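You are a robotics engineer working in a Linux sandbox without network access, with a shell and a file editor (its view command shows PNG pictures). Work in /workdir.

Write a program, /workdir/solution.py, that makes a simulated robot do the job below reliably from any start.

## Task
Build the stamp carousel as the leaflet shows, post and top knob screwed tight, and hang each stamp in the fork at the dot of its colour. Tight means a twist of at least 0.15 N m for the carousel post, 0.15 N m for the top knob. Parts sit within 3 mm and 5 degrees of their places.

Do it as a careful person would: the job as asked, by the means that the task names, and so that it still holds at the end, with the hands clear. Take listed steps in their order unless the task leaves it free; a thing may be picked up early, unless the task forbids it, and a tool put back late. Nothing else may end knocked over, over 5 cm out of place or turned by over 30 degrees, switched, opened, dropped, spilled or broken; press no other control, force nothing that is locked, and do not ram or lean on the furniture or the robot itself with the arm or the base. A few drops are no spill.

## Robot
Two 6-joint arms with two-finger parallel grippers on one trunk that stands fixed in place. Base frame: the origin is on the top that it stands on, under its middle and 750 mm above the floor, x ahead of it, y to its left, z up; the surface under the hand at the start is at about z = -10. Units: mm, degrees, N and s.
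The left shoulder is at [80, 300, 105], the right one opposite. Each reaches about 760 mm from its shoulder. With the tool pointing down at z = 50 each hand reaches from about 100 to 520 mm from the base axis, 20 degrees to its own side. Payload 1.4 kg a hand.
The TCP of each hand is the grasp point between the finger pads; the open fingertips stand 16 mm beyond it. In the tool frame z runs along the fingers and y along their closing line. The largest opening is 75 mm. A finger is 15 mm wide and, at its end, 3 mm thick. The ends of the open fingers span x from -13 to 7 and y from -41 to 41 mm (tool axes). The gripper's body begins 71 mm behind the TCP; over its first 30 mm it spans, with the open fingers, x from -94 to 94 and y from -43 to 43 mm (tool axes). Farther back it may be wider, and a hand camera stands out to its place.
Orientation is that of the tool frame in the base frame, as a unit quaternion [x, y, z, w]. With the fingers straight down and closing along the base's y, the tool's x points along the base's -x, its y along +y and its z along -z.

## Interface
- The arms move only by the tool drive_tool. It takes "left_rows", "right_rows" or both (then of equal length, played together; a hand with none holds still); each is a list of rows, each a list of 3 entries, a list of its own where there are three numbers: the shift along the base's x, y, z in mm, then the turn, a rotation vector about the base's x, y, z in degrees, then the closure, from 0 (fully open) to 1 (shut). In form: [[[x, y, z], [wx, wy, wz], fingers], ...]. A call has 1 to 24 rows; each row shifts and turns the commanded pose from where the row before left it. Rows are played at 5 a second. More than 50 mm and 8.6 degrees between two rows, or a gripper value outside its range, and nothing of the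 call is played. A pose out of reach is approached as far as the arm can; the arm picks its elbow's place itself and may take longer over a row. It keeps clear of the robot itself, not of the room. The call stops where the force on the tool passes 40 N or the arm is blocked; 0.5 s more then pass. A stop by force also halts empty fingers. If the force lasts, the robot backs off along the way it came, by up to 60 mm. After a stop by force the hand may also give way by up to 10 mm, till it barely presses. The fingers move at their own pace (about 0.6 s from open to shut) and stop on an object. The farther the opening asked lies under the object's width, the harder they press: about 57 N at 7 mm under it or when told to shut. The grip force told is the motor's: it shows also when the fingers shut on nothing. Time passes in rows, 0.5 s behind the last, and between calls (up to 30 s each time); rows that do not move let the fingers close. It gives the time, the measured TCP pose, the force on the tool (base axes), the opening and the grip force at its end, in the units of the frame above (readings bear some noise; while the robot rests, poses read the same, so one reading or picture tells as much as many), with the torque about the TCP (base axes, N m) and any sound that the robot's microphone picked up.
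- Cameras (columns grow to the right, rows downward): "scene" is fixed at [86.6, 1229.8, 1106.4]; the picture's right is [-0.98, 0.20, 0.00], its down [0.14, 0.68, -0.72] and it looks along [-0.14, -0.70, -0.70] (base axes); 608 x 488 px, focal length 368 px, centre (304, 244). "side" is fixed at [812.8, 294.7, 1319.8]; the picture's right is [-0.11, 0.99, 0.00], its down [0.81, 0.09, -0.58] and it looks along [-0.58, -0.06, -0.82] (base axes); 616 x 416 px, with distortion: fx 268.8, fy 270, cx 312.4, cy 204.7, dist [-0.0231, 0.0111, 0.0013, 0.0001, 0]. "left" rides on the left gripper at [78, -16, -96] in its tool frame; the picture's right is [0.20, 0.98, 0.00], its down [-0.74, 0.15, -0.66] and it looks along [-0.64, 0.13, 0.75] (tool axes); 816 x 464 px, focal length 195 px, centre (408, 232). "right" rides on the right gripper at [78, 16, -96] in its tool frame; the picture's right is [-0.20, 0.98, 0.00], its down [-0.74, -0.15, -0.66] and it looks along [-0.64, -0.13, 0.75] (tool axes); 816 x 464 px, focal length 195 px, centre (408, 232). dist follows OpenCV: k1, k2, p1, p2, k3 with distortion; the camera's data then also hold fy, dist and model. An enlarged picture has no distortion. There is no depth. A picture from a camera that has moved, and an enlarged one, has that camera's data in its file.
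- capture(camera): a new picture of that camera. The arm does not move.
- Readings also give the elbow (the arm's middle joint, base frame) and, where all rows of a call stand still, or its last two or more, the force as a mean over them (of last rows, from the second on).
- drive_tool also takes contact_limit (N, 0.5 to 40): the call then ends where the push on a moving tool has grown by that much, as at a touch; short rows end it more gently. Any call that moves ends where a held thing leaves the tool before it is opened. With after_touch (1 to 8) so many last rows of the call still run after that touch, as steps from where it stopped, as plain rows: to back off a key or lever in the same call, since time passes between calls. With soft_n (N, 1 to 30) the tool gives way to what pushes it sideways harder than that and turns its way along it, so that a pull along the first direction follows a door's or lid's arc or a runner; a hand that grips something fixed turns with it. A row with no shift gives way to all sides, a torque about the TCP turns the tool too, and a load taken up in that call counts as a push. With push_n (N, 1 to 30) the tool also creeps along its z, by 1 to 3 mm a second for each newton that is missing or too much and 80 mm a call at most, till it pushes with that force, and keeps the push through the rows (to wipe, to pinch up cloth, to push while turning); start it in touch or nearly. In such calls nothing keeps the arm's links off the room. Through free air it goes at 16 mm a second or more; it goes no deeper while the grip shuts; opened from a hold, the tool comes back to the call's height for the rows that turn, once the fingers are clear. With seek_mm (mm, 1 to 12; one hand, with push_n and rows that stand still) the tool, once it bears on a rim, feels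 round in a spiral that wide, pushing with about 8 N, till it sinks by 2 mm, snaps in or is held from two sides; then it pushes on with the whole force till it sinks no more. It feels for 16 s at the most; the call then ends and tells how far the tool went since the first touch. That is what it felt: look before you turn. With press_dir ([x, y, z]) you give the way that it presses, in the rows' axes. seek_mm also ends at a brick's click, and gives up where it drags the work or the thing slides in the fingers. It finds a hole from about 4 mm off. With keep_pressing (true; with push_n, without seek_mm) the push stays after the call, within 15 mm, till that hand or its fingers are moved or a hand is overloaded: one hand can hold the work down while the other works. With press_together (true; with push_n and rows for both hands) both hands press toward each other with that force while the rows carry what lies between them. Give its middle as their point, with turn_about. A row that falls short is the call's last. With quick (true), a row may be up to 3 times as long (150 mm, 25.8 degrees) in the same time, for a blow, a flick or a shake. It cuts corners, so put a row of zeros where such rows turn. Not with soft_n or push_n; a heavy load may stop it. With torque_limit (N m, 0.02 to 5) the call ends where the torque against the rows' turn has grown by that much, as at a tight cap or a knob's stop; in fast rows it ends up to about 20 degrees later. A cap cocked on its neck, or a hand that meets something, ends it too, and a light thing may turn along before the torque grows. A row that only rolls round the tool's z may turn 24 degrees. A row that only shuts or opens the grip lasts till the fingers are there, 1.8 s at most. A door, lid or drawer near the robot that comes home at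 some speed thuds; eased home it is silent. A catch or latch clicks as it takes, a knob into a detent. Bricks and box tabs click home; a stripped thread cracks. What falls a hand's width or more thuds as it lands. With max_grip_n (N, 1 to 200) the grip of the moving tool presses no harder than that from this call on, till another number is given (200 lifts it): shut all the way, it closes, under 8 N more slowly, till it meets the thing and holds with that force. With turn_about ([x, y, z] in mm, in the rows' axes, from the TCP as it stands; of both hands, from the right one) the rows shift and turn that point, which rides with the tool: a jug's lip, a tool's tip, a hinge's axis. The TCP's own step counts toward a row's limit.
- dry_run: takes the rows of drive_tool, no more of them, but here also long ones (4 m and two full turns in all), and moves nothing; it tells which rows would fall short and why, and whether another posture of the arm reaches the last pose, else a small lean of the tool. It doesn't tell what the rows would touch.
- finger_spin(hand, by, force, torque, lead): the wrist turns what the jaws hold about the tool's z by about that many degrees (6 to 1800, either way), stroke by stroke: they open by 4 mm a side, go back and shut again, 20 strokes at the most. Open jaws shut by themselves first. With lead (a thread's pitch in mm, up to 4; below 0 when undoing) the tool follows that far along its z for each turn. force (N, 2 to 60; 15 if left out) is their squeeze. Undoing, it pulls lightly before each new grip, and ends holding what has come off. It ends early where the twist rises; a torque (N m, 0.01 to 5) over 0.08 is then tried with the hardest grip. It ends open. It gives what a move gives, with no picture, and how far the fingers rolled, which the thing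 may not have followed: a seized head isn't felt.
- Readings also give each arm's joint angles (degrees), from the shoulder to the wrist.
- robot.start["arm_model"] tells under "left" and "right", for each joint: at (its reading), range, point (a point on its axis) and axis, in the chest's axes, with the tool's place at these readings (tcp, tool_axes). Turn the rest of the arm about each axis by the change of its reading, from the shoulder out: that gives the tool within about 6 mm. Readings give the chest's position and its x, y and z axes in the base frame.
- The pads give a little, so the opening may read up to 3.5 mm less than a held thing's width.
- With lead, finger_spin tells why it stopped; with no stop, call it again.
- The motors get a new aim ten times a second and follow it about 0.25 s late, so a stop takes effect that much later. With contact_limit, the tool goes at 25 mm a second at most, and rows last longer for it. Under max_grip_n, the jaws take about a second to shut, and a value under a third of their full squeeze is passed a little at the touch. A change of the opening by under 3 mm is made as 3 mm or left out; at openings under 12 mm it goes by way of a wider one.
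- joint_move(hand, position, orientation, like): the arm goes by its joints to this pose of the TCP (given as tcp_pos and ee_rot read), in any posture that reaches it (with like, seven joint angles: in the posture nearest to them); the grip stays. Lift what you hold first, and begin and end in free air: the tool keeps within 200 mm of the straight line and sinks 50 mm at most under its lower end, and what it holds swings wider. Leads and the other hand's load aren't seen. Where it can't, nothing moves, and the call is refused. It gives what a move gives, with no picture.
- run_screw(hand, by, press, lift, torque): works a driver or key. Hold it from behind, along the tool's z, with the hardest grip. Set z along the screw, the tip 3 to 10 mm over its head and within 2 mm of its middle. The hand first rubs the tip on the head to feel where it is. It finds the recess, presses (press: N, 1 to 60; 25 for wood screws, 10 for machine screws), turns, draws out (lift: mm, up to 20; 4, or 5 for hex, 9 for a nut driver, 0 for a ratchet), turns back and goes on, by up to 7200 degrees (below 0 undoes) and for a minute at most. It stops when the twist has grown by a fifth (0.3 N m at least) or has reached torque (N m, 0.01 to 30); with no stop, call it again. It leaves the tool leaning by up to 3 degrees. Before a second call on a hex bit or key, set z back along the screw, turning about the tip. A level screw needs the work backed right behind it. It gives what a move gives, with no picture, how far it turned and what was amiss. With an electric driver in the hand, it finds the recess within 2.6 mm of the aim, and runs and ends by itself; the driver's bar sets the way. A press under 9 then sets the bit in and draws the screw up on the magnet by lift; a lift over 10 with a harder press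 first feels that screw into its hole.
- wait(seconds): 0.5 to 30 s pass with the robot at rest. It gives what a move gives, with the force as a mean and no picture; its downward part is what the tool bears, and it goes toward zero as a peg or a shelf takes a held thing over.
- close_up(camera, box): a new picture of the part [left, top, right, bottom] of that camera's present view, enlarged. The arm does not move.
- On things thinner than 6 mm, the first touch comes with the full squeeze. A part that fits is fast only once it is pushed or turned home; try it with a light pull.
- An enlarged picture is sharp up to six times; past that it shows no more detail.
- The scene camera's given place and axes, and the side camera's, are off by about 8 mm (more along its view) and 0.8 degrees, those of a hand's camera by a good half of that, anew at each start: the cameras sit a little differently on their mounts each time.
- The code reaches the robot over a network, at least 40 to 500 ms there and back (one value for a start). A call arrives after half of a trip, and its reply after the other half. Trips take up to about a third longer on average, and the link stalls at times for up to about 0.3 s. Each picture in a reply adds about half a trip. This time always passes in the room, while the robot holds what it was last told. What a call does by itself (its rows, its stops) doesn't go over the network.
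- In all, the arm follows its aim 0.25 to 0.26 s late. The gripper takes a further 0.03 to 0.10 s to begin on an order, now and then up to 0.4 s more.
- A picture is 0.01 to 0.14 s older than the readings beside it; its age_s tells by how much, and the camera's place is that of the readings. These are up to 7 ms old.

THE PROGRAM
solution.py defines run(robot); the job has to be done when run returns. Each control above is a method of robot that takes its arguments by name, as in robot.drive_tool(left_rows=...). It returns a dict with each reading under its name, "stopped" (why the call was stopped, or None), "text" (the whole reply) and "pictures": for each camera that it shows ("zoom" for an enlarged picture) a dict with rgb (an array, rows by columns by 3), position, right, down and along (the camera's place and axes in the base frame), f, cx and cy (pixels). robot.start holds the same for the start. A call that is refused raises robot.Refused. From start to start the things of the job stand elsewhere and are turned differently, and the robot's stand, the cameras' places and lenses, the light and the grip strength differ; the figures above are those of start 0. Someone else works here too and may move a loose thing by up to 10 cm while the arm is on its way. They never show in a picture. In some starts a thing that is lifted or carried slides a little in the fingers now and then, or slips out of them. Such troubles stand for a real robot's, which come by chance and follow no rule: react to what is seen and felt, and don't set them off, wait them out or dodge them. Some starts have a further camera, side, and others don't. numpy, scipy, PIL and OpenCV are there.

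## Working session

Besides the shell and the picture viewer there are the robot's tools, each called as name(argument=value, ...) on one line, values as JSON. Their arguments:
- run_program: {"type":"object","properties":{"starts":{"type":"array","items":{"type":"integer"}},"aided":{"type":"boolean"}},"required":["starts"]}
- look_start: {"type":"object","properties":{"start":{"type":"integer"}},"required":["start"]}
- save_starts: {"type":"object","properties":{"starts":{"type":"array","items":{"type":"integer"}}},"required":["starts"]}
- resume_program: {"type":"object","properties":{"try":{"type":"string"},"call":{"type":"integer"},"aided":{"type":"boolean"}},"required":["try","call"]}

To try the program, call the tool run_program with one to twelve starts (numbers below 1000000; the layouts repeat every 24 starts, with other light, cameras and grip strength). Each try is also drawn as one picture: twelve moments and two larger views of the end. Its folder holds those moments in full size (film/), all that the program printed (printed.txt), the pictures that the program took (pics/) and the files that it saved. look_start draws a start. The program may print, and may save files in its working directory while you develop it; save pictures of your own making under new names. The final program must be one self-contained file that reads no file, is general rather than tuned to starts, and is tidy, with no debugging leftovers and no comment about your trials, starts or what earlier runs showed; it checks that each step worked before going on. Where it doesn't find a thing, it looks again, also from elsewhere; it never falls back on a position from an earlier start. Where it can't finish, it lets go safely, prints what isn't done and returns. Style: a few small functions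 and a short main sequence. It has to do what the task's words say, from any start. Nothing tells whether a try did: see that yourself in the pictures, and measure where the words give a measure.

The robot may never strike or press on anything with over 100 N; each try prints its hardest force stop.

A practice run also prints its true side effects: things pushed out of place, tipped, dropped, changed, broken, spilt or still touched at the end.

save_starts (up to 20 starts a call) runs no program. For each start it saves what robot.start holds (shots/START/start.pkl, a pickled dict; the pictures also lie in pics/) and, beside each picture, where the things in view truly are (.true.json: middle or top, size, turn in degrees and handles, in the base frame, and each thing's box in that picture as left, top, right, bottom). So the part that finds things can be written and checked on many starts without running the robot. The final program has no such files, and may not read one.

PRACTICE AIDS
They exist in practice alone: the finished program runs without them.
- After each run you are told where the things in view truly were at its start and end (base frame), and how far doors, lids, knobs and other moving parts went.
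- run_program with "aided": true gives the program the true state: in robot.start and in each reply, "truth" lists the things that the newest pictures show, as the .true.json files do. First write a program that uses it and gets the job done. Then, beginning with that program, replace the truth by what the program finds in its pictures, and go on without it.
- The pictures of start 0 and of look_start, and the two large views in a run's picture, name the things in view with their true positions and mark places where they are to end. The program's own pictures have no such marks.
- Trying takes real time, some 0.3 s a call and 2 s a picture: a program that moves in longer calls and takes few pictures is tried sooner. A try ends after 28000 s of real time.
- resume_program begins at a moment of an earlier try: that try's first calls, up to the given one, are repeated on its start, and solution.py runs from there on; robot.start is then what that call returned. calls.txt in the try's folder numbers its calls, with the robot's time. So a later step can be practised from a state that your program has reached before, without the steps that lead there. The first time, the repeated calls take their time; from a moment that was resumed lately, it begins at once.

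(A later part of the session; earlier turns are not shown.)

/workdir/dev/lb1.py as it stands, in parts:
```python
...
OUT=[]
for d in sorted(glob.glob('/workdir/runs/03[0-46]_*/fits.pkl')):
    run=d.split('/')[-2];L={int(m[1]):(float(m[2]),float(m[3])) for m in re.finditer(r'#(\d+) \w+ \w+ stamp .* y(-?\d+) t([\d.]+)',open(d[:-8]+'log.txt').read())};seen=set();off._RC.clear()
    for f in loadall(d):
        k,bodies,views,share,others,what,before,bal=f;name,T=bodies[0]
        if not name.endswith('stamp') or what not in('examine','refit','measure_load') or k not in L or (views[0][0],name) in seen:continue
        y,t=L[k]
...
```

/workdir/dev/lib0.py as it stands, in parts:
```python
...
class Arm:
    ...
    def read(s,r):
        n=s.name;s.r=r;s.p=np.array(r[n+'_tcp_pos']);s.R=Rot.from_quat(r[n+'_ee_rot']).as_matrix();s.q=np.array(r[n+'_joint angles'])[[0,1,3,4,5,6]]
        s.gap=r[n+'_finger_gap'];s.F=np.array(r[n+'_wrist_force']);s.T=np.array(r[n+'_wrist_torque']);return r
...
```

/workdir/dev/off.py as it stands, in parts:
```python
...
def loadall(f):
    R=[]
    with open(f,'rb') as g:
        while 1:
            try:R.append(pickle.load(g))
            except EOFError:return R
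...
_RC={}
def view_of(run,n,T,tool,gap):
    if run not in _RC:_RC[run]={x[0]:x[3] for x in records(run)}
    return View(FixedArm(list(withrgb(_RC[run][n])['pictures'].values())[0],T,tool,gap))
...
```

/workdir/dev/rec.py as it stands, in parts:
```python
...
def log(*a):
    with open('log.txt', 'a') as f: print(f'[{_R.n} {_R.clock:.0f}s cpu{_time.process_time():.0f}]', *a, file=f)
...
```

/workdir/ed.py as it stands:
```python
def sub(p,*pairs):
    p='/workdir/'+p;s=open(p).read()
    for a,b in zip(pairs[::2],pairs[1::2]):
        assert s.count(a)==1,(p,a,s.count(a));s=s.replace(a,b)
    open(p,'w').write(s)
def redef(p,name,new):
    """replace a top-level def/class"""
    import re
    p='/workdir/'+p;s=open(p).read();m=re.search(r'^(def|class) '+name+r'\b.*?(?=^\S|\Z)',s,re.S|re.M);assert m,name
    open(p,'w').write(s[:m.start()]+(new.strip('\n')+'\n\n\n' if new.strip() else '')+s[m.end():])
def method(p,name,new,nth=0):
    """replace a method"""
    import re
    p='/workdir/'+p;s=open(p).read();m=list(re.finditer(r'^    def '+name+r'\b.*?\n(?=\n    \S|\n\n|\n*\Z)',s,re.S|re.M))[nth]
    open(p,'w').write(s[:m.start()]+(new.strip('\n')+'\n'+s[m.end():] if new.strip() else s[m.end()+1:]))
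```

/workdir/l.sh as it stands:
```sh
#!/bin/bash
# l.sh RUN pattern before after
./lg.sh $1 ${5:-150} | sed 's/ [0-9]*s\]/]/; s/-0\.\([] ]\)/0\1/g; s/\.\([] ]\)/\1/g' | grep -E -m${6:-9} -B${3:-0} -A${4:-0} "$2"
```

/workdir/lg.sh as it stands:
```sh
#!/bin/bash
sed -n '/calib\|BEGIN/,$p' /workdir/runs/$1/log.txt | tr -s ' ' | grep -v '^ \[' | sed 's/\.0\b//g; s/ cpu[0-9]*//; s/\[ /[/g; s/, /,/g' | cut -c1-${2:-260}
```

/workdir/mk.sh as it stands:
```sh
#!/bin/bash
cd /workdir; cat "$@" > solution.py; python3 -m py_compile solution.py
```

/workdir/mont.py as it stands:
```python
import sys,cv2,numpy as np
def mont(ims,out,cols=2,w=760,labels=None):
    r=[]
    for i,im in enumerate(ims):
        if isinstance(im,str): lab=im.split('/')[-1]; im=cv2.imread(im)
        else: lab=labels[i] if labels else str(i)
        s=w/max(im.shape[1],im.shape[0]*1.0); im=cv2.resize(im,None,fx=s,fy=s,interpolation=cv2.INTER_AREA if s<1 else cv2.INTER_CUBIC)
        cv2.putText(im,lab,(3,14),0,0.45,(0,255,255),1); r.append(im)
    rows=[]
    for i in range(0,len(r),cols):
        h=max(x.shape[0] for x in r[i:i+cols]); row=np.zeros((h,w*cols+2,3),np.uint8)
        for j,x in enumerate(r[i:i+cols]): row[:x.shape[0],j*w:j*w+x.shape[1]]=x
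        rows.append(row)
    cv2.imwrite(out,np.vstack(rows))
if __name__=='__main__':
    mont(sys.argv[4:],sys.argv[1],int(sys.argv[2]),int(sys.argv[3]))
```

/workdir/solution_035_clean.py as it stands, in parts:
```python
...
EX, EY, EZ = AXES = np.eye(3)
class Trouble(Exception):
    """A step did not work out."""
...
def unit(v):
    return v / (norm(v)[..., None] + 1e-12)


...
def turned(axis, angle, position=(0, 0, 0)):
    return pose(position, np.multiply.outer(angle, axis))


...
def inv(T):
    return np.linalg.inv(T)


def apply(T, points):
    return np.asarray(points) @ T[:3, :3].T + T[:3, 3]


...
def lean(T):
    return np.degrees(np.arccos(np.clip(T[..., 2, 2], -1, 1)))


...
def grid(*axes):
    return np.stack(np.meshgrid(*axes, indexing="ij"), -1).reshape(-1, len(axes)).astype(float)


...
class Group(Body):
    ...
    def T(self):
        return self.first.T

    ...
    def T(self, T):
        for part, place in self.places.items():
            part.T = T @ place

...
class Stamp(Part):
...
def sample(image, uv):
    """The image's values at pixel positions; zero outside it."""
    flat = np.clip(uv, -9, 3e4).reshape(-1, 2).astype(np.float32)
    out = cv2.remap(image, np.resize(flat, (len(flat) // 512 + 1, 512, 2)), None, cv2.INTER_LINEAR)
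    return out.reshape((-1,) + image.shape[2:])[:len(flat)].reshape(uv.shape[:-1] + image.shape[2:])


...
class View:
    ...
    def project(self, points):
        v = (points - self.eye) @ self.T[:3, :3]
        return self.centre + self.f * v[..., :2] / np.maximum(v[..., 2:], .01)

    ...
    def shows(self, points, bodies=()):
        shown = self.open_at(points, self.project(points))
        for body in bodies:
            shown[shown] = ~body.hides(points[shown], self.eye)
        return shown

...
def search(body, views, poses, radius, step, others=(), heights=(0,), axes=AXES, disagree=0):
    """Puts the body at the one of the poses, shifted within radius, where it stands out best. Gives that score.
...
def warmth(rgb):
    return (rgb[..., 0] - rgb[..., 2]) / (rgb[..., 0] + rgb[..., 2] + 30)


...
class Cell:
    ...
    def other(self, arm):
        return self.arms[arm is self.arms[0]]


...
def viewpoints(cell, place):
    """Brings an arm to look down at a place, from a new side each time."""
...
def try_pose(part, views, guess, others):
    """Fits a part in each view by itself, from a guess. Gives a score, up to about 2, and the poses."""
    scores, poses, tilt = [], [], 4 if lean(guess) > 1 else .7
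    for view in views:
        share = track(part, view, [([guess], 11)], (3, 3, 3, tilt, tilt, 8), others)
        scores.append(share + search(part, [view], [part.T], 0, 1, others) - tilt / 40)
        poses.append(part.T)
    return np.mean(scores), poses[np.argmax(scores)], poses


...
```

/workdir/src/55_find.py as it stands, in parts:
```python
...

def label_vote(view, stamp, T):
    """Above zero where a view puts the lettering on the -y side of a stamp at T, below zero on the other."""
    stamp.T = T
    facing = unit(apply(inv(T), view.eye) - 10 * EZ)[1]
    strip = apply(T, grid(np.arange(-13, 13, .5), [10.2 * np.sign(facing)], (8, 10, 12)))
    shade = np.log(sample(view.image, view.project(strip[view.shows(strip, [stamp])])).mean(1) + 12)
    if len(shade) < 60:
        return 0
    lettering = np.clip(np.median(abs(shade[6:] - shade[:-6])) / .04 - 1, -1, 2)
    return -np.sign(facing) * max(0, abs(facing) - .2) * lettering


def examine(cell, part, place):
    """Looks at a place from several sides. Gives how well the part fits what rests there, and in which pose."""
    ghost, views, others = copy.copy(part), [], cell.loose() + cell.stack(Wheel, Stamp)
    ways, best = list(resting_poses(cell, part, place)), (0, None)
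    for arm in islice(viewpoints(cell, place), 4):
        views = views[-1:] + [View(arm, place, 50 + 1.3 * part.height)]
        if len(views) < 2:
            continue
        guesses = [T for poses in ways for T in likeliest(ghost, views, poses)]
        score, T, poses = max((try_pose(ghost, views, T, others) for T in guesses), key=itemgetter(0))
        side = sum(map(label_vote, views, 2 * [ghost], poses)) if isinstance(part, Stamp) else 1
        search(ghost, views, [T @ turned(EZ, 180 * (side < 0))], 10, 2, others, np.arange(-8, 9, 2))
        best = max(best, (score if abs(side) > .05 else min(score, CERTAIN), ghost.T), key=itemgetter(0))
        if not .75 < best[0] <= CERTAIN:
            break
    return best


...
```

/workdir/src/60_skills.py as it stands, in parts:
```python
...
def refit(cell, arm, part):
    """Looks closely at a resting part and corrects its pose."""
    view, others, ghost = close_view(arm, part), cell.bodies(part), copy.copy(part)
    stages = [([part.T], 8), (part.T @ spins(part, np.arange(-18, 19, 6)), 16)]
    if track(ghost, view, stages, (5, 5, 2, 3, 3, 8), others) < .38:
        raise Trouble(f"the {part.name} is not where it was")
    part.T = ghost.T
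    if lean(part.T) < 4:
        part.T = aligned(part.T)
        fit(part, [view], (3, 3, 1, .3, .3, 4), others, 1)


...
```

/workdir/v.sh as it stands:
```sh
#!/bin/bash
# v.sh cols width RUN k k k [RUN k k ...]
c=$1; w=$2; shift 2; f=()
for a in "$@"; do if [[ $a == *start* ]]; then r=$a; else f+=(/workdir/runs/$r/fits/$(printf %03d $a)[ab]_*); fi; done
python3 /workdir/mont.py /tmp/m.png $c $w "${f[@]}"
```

```bash
cd /workdir && python3 - <<'E'
from ed import *
redef('src/55_find.py','label_vote','''def label_vote(view, stamp, T):
    """Above zero where a view puts the label on the -y side of a stamp at T, below zero on the other.

    A side that shows neither lettered paper nor plain wood is hidden by something, and tells nothing."""
    stamp.T = T
    facing = unit(apply(inv(T), view.eye) - 10 * EZ)[1]
    strip = apply(T, grid(np.arange(-13, 13, .5), [10.2 * np.sign(facing)], (8, 10, 12)))
    colours = sample(view.image, view.project(strip[view.shows(strip, [stamp])]))
    if len(colours) < 60:
        return 0
    shade = np.log(colours.mean(1) + 12)
    steps = abs(shade[6:] - shade[:-6])
    paper = np.median(steps) > .05 and np.mean(abs(warmth(colours) - .1) < .11) > .8
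    wood = np.percentile(steps, 90) < .07 and np.mean(abs(warmth(colours) - .28) < .11) > .8
    return np.sign(facing) * max(0, abs(facing) - .2) * (wood - 2 * paper)
''')
E
cd dev && cat > lb3.py <<'E'
from off import *
import re,off
ns=dict(vars(off));src=open('/workdir/src_bak35/55_find.py').read();exec(src[src.index('def label_vote'):src.index('def examine')],ns);old=ns['label_vote']
OUT=[]
for d in sorted(glob.glob('/workdir/runs/03[0-46]_*/fits.pkl')):
    run=d.split('/')[-2];L={int(m[1]):(float(m[2]),float(m[3])) for m in re.finditer(r'#(\d+) \w+ \w+ stamp .* y(-?\d+) t([\d.]+)',open(d[:-8]+'log.txt').read())};seen=set();off._RC.clear()
    for f in loadall(d):
        k,bodies,views,share,others,what,before,bal=f;name,T=bodies[0]
        if not name.endswith('stamp') or what not in('examine','refit','measure_load') or k not in L or (views[0][0],name) in seen:continue
        y,t=L[k];up=not(t>12 or lean(T)>12 or 12<abs(y)<168)
        if share<(1.1 if what=='examine' else .38):continue
        seen.add((views[0][0],name))
        try:v=view_of(run,*views[0])
        except Exception as e:continue
        v.image*=np.float32(bal[0]);s=Stamp(name.split()[0]);T=T@turned(EZ,180*(up and abs(y)>90))
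        OUT.append((run,k,what,up,round(float(old(v,s,T)),2),round(float(label_vote(v,s,T)),2)))
for up in(True,False):
  for w in('examine','refit','measure_load'):
    R=[r for r in OUT if r[2]==w and r[3]==up];V=np.array([r[4:] for r in R])
    print('upright' if up else 'lying',w,len(V),'telling old/new',(abs(V)>.05).sum(0),'negative',(V<-.05).sum(0),'opposed',(V.prod(1)<0).sum(),'muted',[(r[0][:3]+r[0][9:],r[1],r[4]) for r in R if abs(r[4])>.12 and r[5]==0][:12])
print([r for r in OUT if r[0]=='036_start231' and r[1] in(24,25,109,111,113)])
E
timeout 550 python3 lb3.py
```

```text
upright examine 470 telling old/new [335 341] negative [3 0] opposed 0 muted [('0310', 26, 0.36), ('03115', 27, 0.5), ('03452', 30, 0.22), ('036231', 22, 0.67), ('036231', 24, -0.27)]
upright refit 336 telling old/new [196 198] negative [0 0] opposed 0 muted []
upright measure_load 608 telling old/new [372 301] negative [0 0] opposed 0 muted [('03111', 156, 0.25), ('03111', 158, 0.25), ('03111', 168, 0.24), ('03111', 177, 0.29), ('03114', 189, 0.16), ('03114', 191, 0.14), ('03114', 193, 0.17), ('03114', 202, 0.27), ('03117', 128, 0.16), ('03117', 157, 0.19), ('03120', 126, 0.16), ('03120', 144, 0.25)]
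lying examine 66 telling old/new [58 57] negative [33 32] opposed 0 muted [('03115', 194, 0.23), ('03447', 50, -0.94)]
lying refit 52 telling old/new [43 39] negative [0 0] opposed 0 muted [('0310', 117, 1.04), ('03437', 106, 1.13), ('036238', 112, 0.24)]
lying measure_load 51 telling old/new [40 38] negative [0 0] opposed 0 muted [('0310', 118, 0.98), ('03437', 105, 0.92), ('036238', 113, 0.2)]
[('036_start231', 24, 'examine', True, -0.27, -0.0), ('036_start231', 25, 'examine', True, 0.0, 0.0), ('036_start231', 109, 'refit', True, 0.0, 0.0), ('036_start231', 111, 'measure_load', True, 0.0, 0.0), ('036_start231', 113, 'measure_load', True, 0.0, 0.0)]
```

```bash
cd /workdir/dev && cat > lb4.py <<'E'
from off import *
for run,ks in [('031_start0',(26,117)),('034_start37',(106,)),('034_start47',(50,)),('031_start15',(27,194)),('036_start231',(22,109,111,113)),('031_start11',(156,177))]:
    for f in loadall(f'/workdir/runs/{run}/fits.pkl'):
        k,bodies,views,share,others,what,before,bal=f;name,T=bodies[0]
        if k not in ks:continue
        v=view_of(run,*views[0]);v.image*=np.float32(bal[0]);s=Stamp(name.split()[0]);s.T=T
        facing=unit(apply(inv(T),v.eye)-10*EZ)[1];strip=apply(T,grid(np.arange(-13,13,.5),[10.2*np.sign(facing)],(8,10,12)));c=sample(v.image,v.project(strip[v.shows(strip,[s])]))
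        sh=np.log(c.mean(1)+12);st=abs(sh[6:]-sh[:-6]);print(run,k,what,name,f'{facing:.2f}',len(c),np.percentile(st,[50,90]),np.percentile(warmth(c),[5,20,50,80,95]))
E
python3 lb4.py; cd .. && ./v.sh 4 360 031_start0 26 117 034_start37 106 034_start47 50 031_start15 27 194 036_start231 22 031_start11 156
```

```text
031_start0 26 examine purple stamp 0.55 156 [0.06 0.67] [0.12 0.12 0.14 0.4  0.52]
031_start0 117 refit green stamp -0.72 156 [0.56 1.24] [-0.03 -0.02 -0.    0.01  0.03]
034_start37 106 refit white stamp -0.76 156 [0.34 1.21] [-0.03 -0.02 -0.    0.    0.01]
034_start47 50 examine orange stamp 0.67 156 [0.36 0.97] [-0.04 -0.01  0.02  0.03  0.03]
031_start15 27 examine blue stamp 0.55 156 [0.1  0.58] [0.12 0.13 0.14 0.58 0.58]
031_start15 194 examine purple stamp 0.85 156 [0.03 0.83] [0.04 0.04 0.04 0.13 0.13]
036_start231 22 examine blue stamp 0.54 156 [0.11 0.76] [0.12 0.13 0.16 0.58 0.59]
036_start231 109 refit green stamp 0.20 156 [0.16 0.36] [0.12 0.13 0.14 0.16 0.18]
036_start231 111 measure_load green stamp 0.20 156 [0.17 0.42] [0.09 0.1  0.12 0.13 0.16]
036_start231 113 measure_load green stamp 0.20 156 [0.05 0.34] [-0.01 -0.    0.1   0.14  0.16]
031_start11 156 measure_load orange stamp 0.52 156 [0.01 0.04] [-0.01 -0.01 -0.   -0.    0.29]
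031_start11 177 measure_load purple stamp 0.59 156 [0.01 0.05] [-0.01 -0.01 -0.    0.28  0.29]
```

View /tmp/m.png

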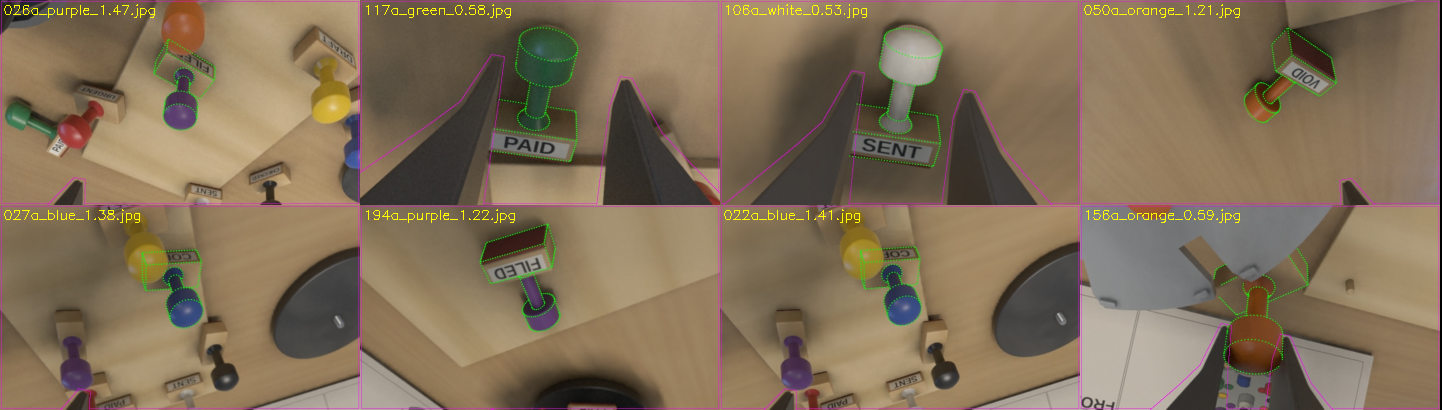

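```bash
cd /workdir && python3 - <<'E'
from ed import *
sub('src/55_find.py',
"""    paper = np.median(steps) > .05 and np.mean(abs(warmth(colours) - .1) < .11) > .8
    wood = np.percentile(steps, 90) < .07 and np.mean(abs(warmth(colours) - .28) < .11) > .8
    return np.sign(facing) * max(0, abs(facing) - .2) * (wood - 2 * paper)
""",
"""    paper = np.percentile(steps, 70) > .08 and np.mean(abs(warmth(colours) - .06) < .14) > .5
    wood = np.percentile(steps, 90) < .07 and np.mean(abs(warmth(colours) - .28) < .11) > .8 and abs(facing) > .25
    return facing * (wood - 2 * paper)
""",
"islice(viewpoints(cell, place), 4):\n        views = views[-1:]","islice(viewpoints(cell, place), 6 if isinstance(part, Stamp) else 4):\n        views = views[-1:]",
"abs(side) > .05","abs(side) > .2")
sub('src/60_skills.py',
"""        raise Trouble(f"the {part.name} is not where it was")
    part.T = ghost.T
""","""        raise Trouble(f"the {part.name} is not where it was")
    if isinstance(part, Stamp) and label_vote(view, ghost, ghost.T) < -.2:
        raise Trouble(f"the {part.name} faces the other way")
    part.T = ghost.T
""")
E
cd dev && sed -i 's/(abs(V)>.05)/(abs(V)>[.05,.2])/; s/(V<-.05)/(V<[-.05,0])/; s/\[:12\]/[:5]/' lb3.py && timeout 550 python3 lb3.py
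```

```text
upright examine 470 telling old/new [335 379] negative [3 0] opposed 0 muted [('036231', 24, -0.27)]
upright refit 336 telling old/new [196 227] negative [0 0] opposed 0 muted []
upright measure_load 608 telling old/new [372 352] negative [0 0] opposed 0 muted [('03111', 156, 0.25), ('03111', 158, 0.25), ('03111', 168, 0.24), ('03111', 177, 0.29), ('03114', 189, 0.16)]
lying examine 66 telling old/new [58 59] negative [33 34] opposed 1 muted []
lying refit 52 telling old/new [43 41] negative [0 0] opposed 0 muted [('036238', 112, 0.24)]
lying measure_load 51 telling old/new [40 42] negative [0 1] opposed 0 muted [('036238', 113, 0.2)]
[('036_start231', 24, 'examine', True, -0.27, -0.0), ('036_start231', 25, 'examine', True, 0.0, 0.27), ('036_start231', 109, 'refit', True, 0.0, 0.39), ('036_start231', 111, 'measure_load', True, 0.0, 0.4), ('036_start231', 113, 'measure_load', True, 0.0, 0.4)]
```

```bash
cd /workdir && for s in 235 236 237; do echo "== $s"; ./l.sh 036_start$s TROUBLE 3 0 190 12; done; grep -h "examine knob.*FOUND" runs/036_start23[56]/log.txt | cut -c1-170; cd dev; python3 m2.py 036 | cut -c1-170
```

```text
== 235
[331] BEGIN install knob
[331] grasp fetch right 55 195 cost 22
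[335] #96 refit knob 0.38 at [145.2 238.9 4.7] lean 25.3 moved [-2 1.9 -1 0.7 -0.7 0.2] err [1 8 -5] y-0 t0
[335] TROUBLE the knob is not where it was ['install','stack_on','fetch','pick','clasp','reach_for','refit']
--
[403] BEGIN install knob
[403] grasp set_aside left -12 30 cost 21
[405] #106 refit knob 0.08 at [142.3 244.1 7.7] lean 24.4 moved [-4.4 7.6 0.1 0 0.1 0.2] err [-23 75 -2] y-0 t0
[405] TROUBLE the knob is not where it was ['stack_on','fetch','set_aside','pick','clasp','reach_for','refit']
== 236
[281] BEGIN install knob
[281] grasp fetch left 16 15 cost 10
[283] #82 refit knob 0.09 at [491.1 435.9 5.8] lean 2.4 moved [-7.8 -8.2 -1 -1.8 1 0.2] err [-10 44 -3] y0 t0
[283] TROUBLE the knob is not where it was ['install','stack_on','fetch','pick','clasp','reach_for','refit']
== 237
[543] #134 refit_stack wheel 0.52 at [374.8 149.1 82.4] lean 3.4 moved [0.1 1.4 0.9 -0.4 0 0.2] err [0 1 3] y-1 t4
[544] #135 check_seat red stamp 0.56 at [356.7 216.9 39.7] lean 3.5 moved [0 0 0 0 0 0] err [1 -2 0] y-0 t4
[544] seat red stamp True False score 0.91
[544] TROUBLE the red stamp does not sit right ['run','run','build','attempt','install']
[129 281s cpu80] examine knob [138. 236.  20.] off 9.0 FOUND err [ 3.  6. -4.] y-0 t0 lean 24 votes []
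[403 1037s cpu92] examine knob [138. 236.  20.] off 9.0 FOUND err [ 2.  6. -2.] y-0 t0 lean 24 votes []
[475 1190s cpu99] examine knob [162. 171.  20.] off 5.0 FOUND err [-1.  4.  0.] y-0 t0 lean 1 votes []
[79 182s cpu62] examine knob [509. 454.  20.] off 13.0 FOUND err [ 0. -2. -2.] y0 t0 lean 1 votes []
[335 872s cpu74] examine knob [510. 394.  20.] off 9.0 FOUND err [0. 0. 0.] y0 t0 lean 1 votes []
036_start229 | post tw 0.27 rel [-7. -5.] d 2.0 foot 0.0 | knob tw 0.66 d -1.0 post -3.0 foot 0.0
036_start230 | post tw 0.27 rel [36. 34.] d -2.0 foot 0.0 | knob tw 0.36 d 2.0 post -1.0 foot 0.0
036_start231 | post tw 0.26 rel [133. 138.] d 5.0 foot 0.0 | knob tw 0.45 d 2.0 post -7.0 foot -1.0
036_start233 | post tw 0.28 rel [172. 178.] d 6.0 foot 0.0 | knob tw 0.65 d 0.0 post -7.0 foot 0.0
036_start234 | post tw 0.27 rel [-18. -19.] d -1.0 foot 0.0 | knob tw 0.46 d 0.0 post 0.0 foot 0.0
036_start235 | post tw 0.27 rel [147. 146.] d -1.0 foot 0.0 | knob tw 0.47 d 0.0 post 0.0 foot 0.0
036_start236 | post tw 0.26 rel [70. 68.] d -2.0 foot 0.0 | knob tw 0.62 d 1.0 post 1.0 foot -2.0
036_start237 | post tw 0.26 rel [-23. -24.] d -1.0 foot 0.0 | knob tw 0.51 d -1.0 post 0.0 foot -1.0
036_start238 | post tw 0.33 rel [96. 97.] d 1.0 foot -1.0 | knob tw 0.39 d 0.0 post 0.0 foot -3.0
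036_start26
036_start95
```

```bash
cd /workdir && grep -A3 "examine knob.*FOUND" runs/036_start235/log.txt | cut -c1-130; ks=$(grep -A3 "examine knob.*FOUND" runs/036_start235/log.txt | grep '#' | sed 's/.*#\([0-9]*\) .*/\1/' | head -4| tr '\n' ' '); ./v.sh 3 440 036_start235 $ks 96; python3 - <<'E'
import re,glob
# margin of the best pose over the best pose of another kind of rest, split by whether it was right
for f in sorted(glob.glob('runs/03[0-46]*/log.txt')):
    L=open(f).read().split('\n')
    for i,l in enumerate(L):
        m=re.search(r'examine (\w+( stamp)?) .*FOUND err.* t([\d.]+) lean (\d+)',l)
        if m and (8<int(m[4])<50 or 8<float(m[3])<50 or abs(min(float(m[3]),180-float(m[3]))-min(int(m[4]),180-int(m[4])))>10):
            print(f[5:-8],m[1],'true',m[3],'got',m[4],L[i+1].split('tried')[1])
E
cd dev; echo "print([r for r in OUT if r[4]*r[5]<0 or (r[2]!='examine' and r[5]<0)])" >> lb3.py; timeout 400 python3 lb3.py | tail -1
```

```text
[129 281s cpu80] examine knob [138. 236.  20.] off 9.0 FOUND err [ 3.  6. -4.] y-0 t0 lean 24 votes []
[129 281s cpu80]   tried 1.71/24 1.69/0 1.68/24 1.46/24 1.29/164 1.28/55 1.26/55
[129 281s cpu80] #55 examine knob 1.71 at [145.2 234.9  13.7] lean 24.3 moved [ 0.  0.  0. -0.  0.  0.] err [1. 4. 4.] y-0 t0
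[129 281s cpu80] #56 examine knob 1.71 at [144.  235.3  13.8] lean 22.3 moved [ 0.  0.  0.  0.  0. -0.] err [2. 3. 4.] y-0 t0
--
[403 1037s cpu92] examine knob [138. 236.  20.] off 9.0 FOUND err [ 2.  6. -2.] y-0 t0 lean 24 votes []
[403 1037s cpu92]   tried 1.71/24 1.69/0 1.67/25 1.64/25 1.27/54 1.26/164 1.24/164
[403 1037s cpu92] #104 examine knob 1.71 at [144.7 234.6  13.6] lean 24.4 moved [0. 0. 0. 0. 0. 0.] err [0. 4. 4.] y-0 t0
[403 1037s cpu92] #105 examine knob 1.71 at [143.8 235.5  13.8] lean 21.9 moved [ 0.  0.  0.  0.  0. -0.] err [2. 4. 4.] y-0 t0
--
[475 1190s cpu99] examine knob [162. 171.  20.] off 5.0 FOUND err [-1.  4.  0.] y-0 t0 lean 1 votes []
[475 1190s cpu99]   tried 1.67/1 1.41/28 1.37/28 1.36/29 1.24/62 1.13/61 1.12/173
[475 1190s cpu99] #114 examine knob 1.67 at [160.3 168.    6.5] lean 0.9 moved [ 0.  0.  0. -0.  0.  0.] err [-1.  3. -2.] y-0 t0
[475 1190s cpu99] #115 examine knob 1.67 at [163.9 167.4   4.9] lean 1.3 moved [ 0.  0.  0.  0. -0. -0.] err [ 3.  2. -4.] y-0 t0
031_start0 red stamp true 19 got 20  1.50/20 1.27/20 1.25/19 1.18/20 1.14/20 1.11/20 1.09/20
031_start20 white stamp true 22 got 21  1.30/21 1.25/21 1.23/21 1.14/21 1.06/21 1.02/21 1.00/21
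031_start22 collar true 34 got 33  1.91/33 1.90/34 1.89/33 1.02/0 0.88/90 0.87/88 0.87/85
031_start3 blue stamp true 16 got 15  1.29/15 1.09/15 0.93/15 0.90/15 0.82/17 0.82/15 0.81/21
031_start3 purple stamp true 17 got 17  1.32/17 1.29/17 1.29/17 1.03/17 0.96/17 0.95/18 0.94/17
031_start3 orange stamp true 21 got 22  1.34/22 1.09/22 1.07/21 0.99/22 0.96/21 0.95/21 0.95/21
031_start6 collar true 30 got 30  1.77/30 1.77/30 1.77/30 0.89/98 0.80/93 0.78/0 0.74/90
034_start29 green stamp true 12 got 12  1.09/12 1.02/15 0.97/18 0.89/1 0.87/0 0.87/20 0.85/18
034_start42 green stamp true 17 got 16  1.42/16 1.41/16 1.41/16 1.36/16 1.21/16 1.03/16 1.01/16
034_start42 orange stamp true 22 got 21  1.35/21 1.33/21 1.27/21 1.22/21 1.13/21 1.07/21 1.00/21
034_start43 black stamp true 0 got 22  1.03/22 0.96/21 0.95/21 0.94/19 0.94/20 0.93/19 0.93/19
034_start47 spacer true 34 got 33  1.95/33 1.94/33 1.78/34 1.07/96 0.97/0 0.75/88 0.74/92
036_start234 green stamp true 17 got 17  1.39/17 1.39/17 1.38/17 1.38/17 1.37/17 1.04/17 0.93/18
036_start234 orange stamp true 22 got 21  1.38/21 1.35/21 1.32/21 1.21/21 1.15/21 1.04/20 1.03/20
036_start235 black stamp true 0 got 21  1.00/21 0.98/21 0.98/20 0.98/21 0.95/21 0.95/21 0.94/19
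036_start235 knob true 0 got 24  1.71/24 1.69/0 1.68/24 1.46/24 1.29/164 1.28/55 1.26/55
036_start235 knob true 0 got 24  1.71/24 1.69/0 1.67/25 1.64/25 1.27/54 1.26/164 1.24/164
036_start236 white stamp true 22 got 21  1.44/21 1.40/20 1.22/21 1.21/20 1.13/20 1.13/20 1.11/20
036_start238 collar true 34 got 33  1.82/33 1.81/33 1.78/33 0.94/0 0.89/90 0.87/92 0.86/91
[('031_start15', 194, 'examine', False, 0.23, -1.69), ('031_start20', 191, 'measure_load', False, -0.0, -0.17)]
```

View /tmp/m.png

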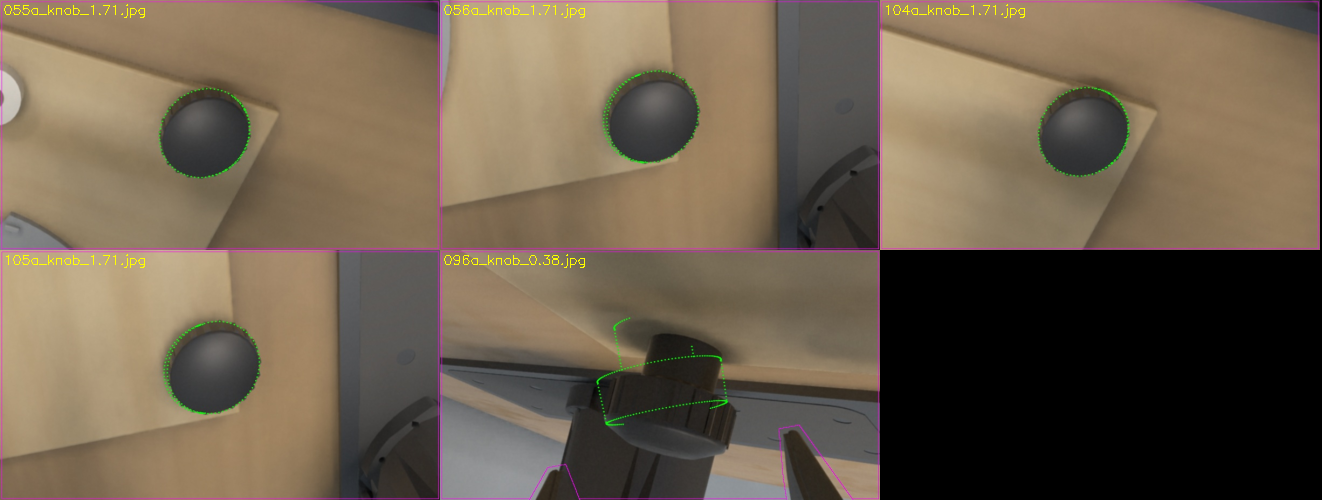

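```bash
cd /workdir && python3 - <<'E'
from ed import *
sub('src/55_find.py',
'''    """Fits a part in each view by itself, from a guess. Gives a score, up to about 2, and the poses."""
''','''    """Fits a part in each view by itself, from a guess. Gives a score, up to about 2, and the poses.

    Where poses look alike, standing goes before lying, and lying before leaning."""
''',
"    return np.mean(scores), poses[np.argmax(scores)], poses",
"    return np.mean(scores) - .1 * (1 < lean(guess) < 45), poses[np.argmax(scores)], poses")
E
./mk.sh src/*.py && rm -rf src_bak37 && cp -r src src_bak37 && diff solution_035_clean.py solution.py | grep -c '^[<>]'; cat > lint.py <<'E'
import ast,builtins,re
s=open('/workdir/solution.py').read();t=ast.parse(s);defined=set(dir(builtins))
for n in ast.walk(t):
    if isinstance(n,(ast.FunctionDef,ast.ClassDef,ast.ExceptHandler)):defined.add(n.name)
    if isinstance(n,ast.Name) and isinstance(n.ctx,ast.Store):defined.add(n.id)
    if isinstance(n,ast.arg):defined.add(n.arg)
    if isinstance(n,ast.alias):defined.add(n.asname or n.name)
print('undefined',{n.id for n in ast.walk(t) if isinstance(n,ast.Name)}-defined,'unused',[n.name for n in ast.walk(t) if isinstance(n,(ast.FunctionDef,ast.ClassDef)) and len(re.findall(r'\b'+n.name+r'\b',s))<2],'leftovers',re.findall(r'truth|pickle|open\(|imwrite',s))
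E
python3 lint.py; md5sum solution.py
```

```text
28
undefined set() unused ['run'] leftovers []
b815c88f3d9cb8c4a8d7c5cc32902bef  solution.py
```

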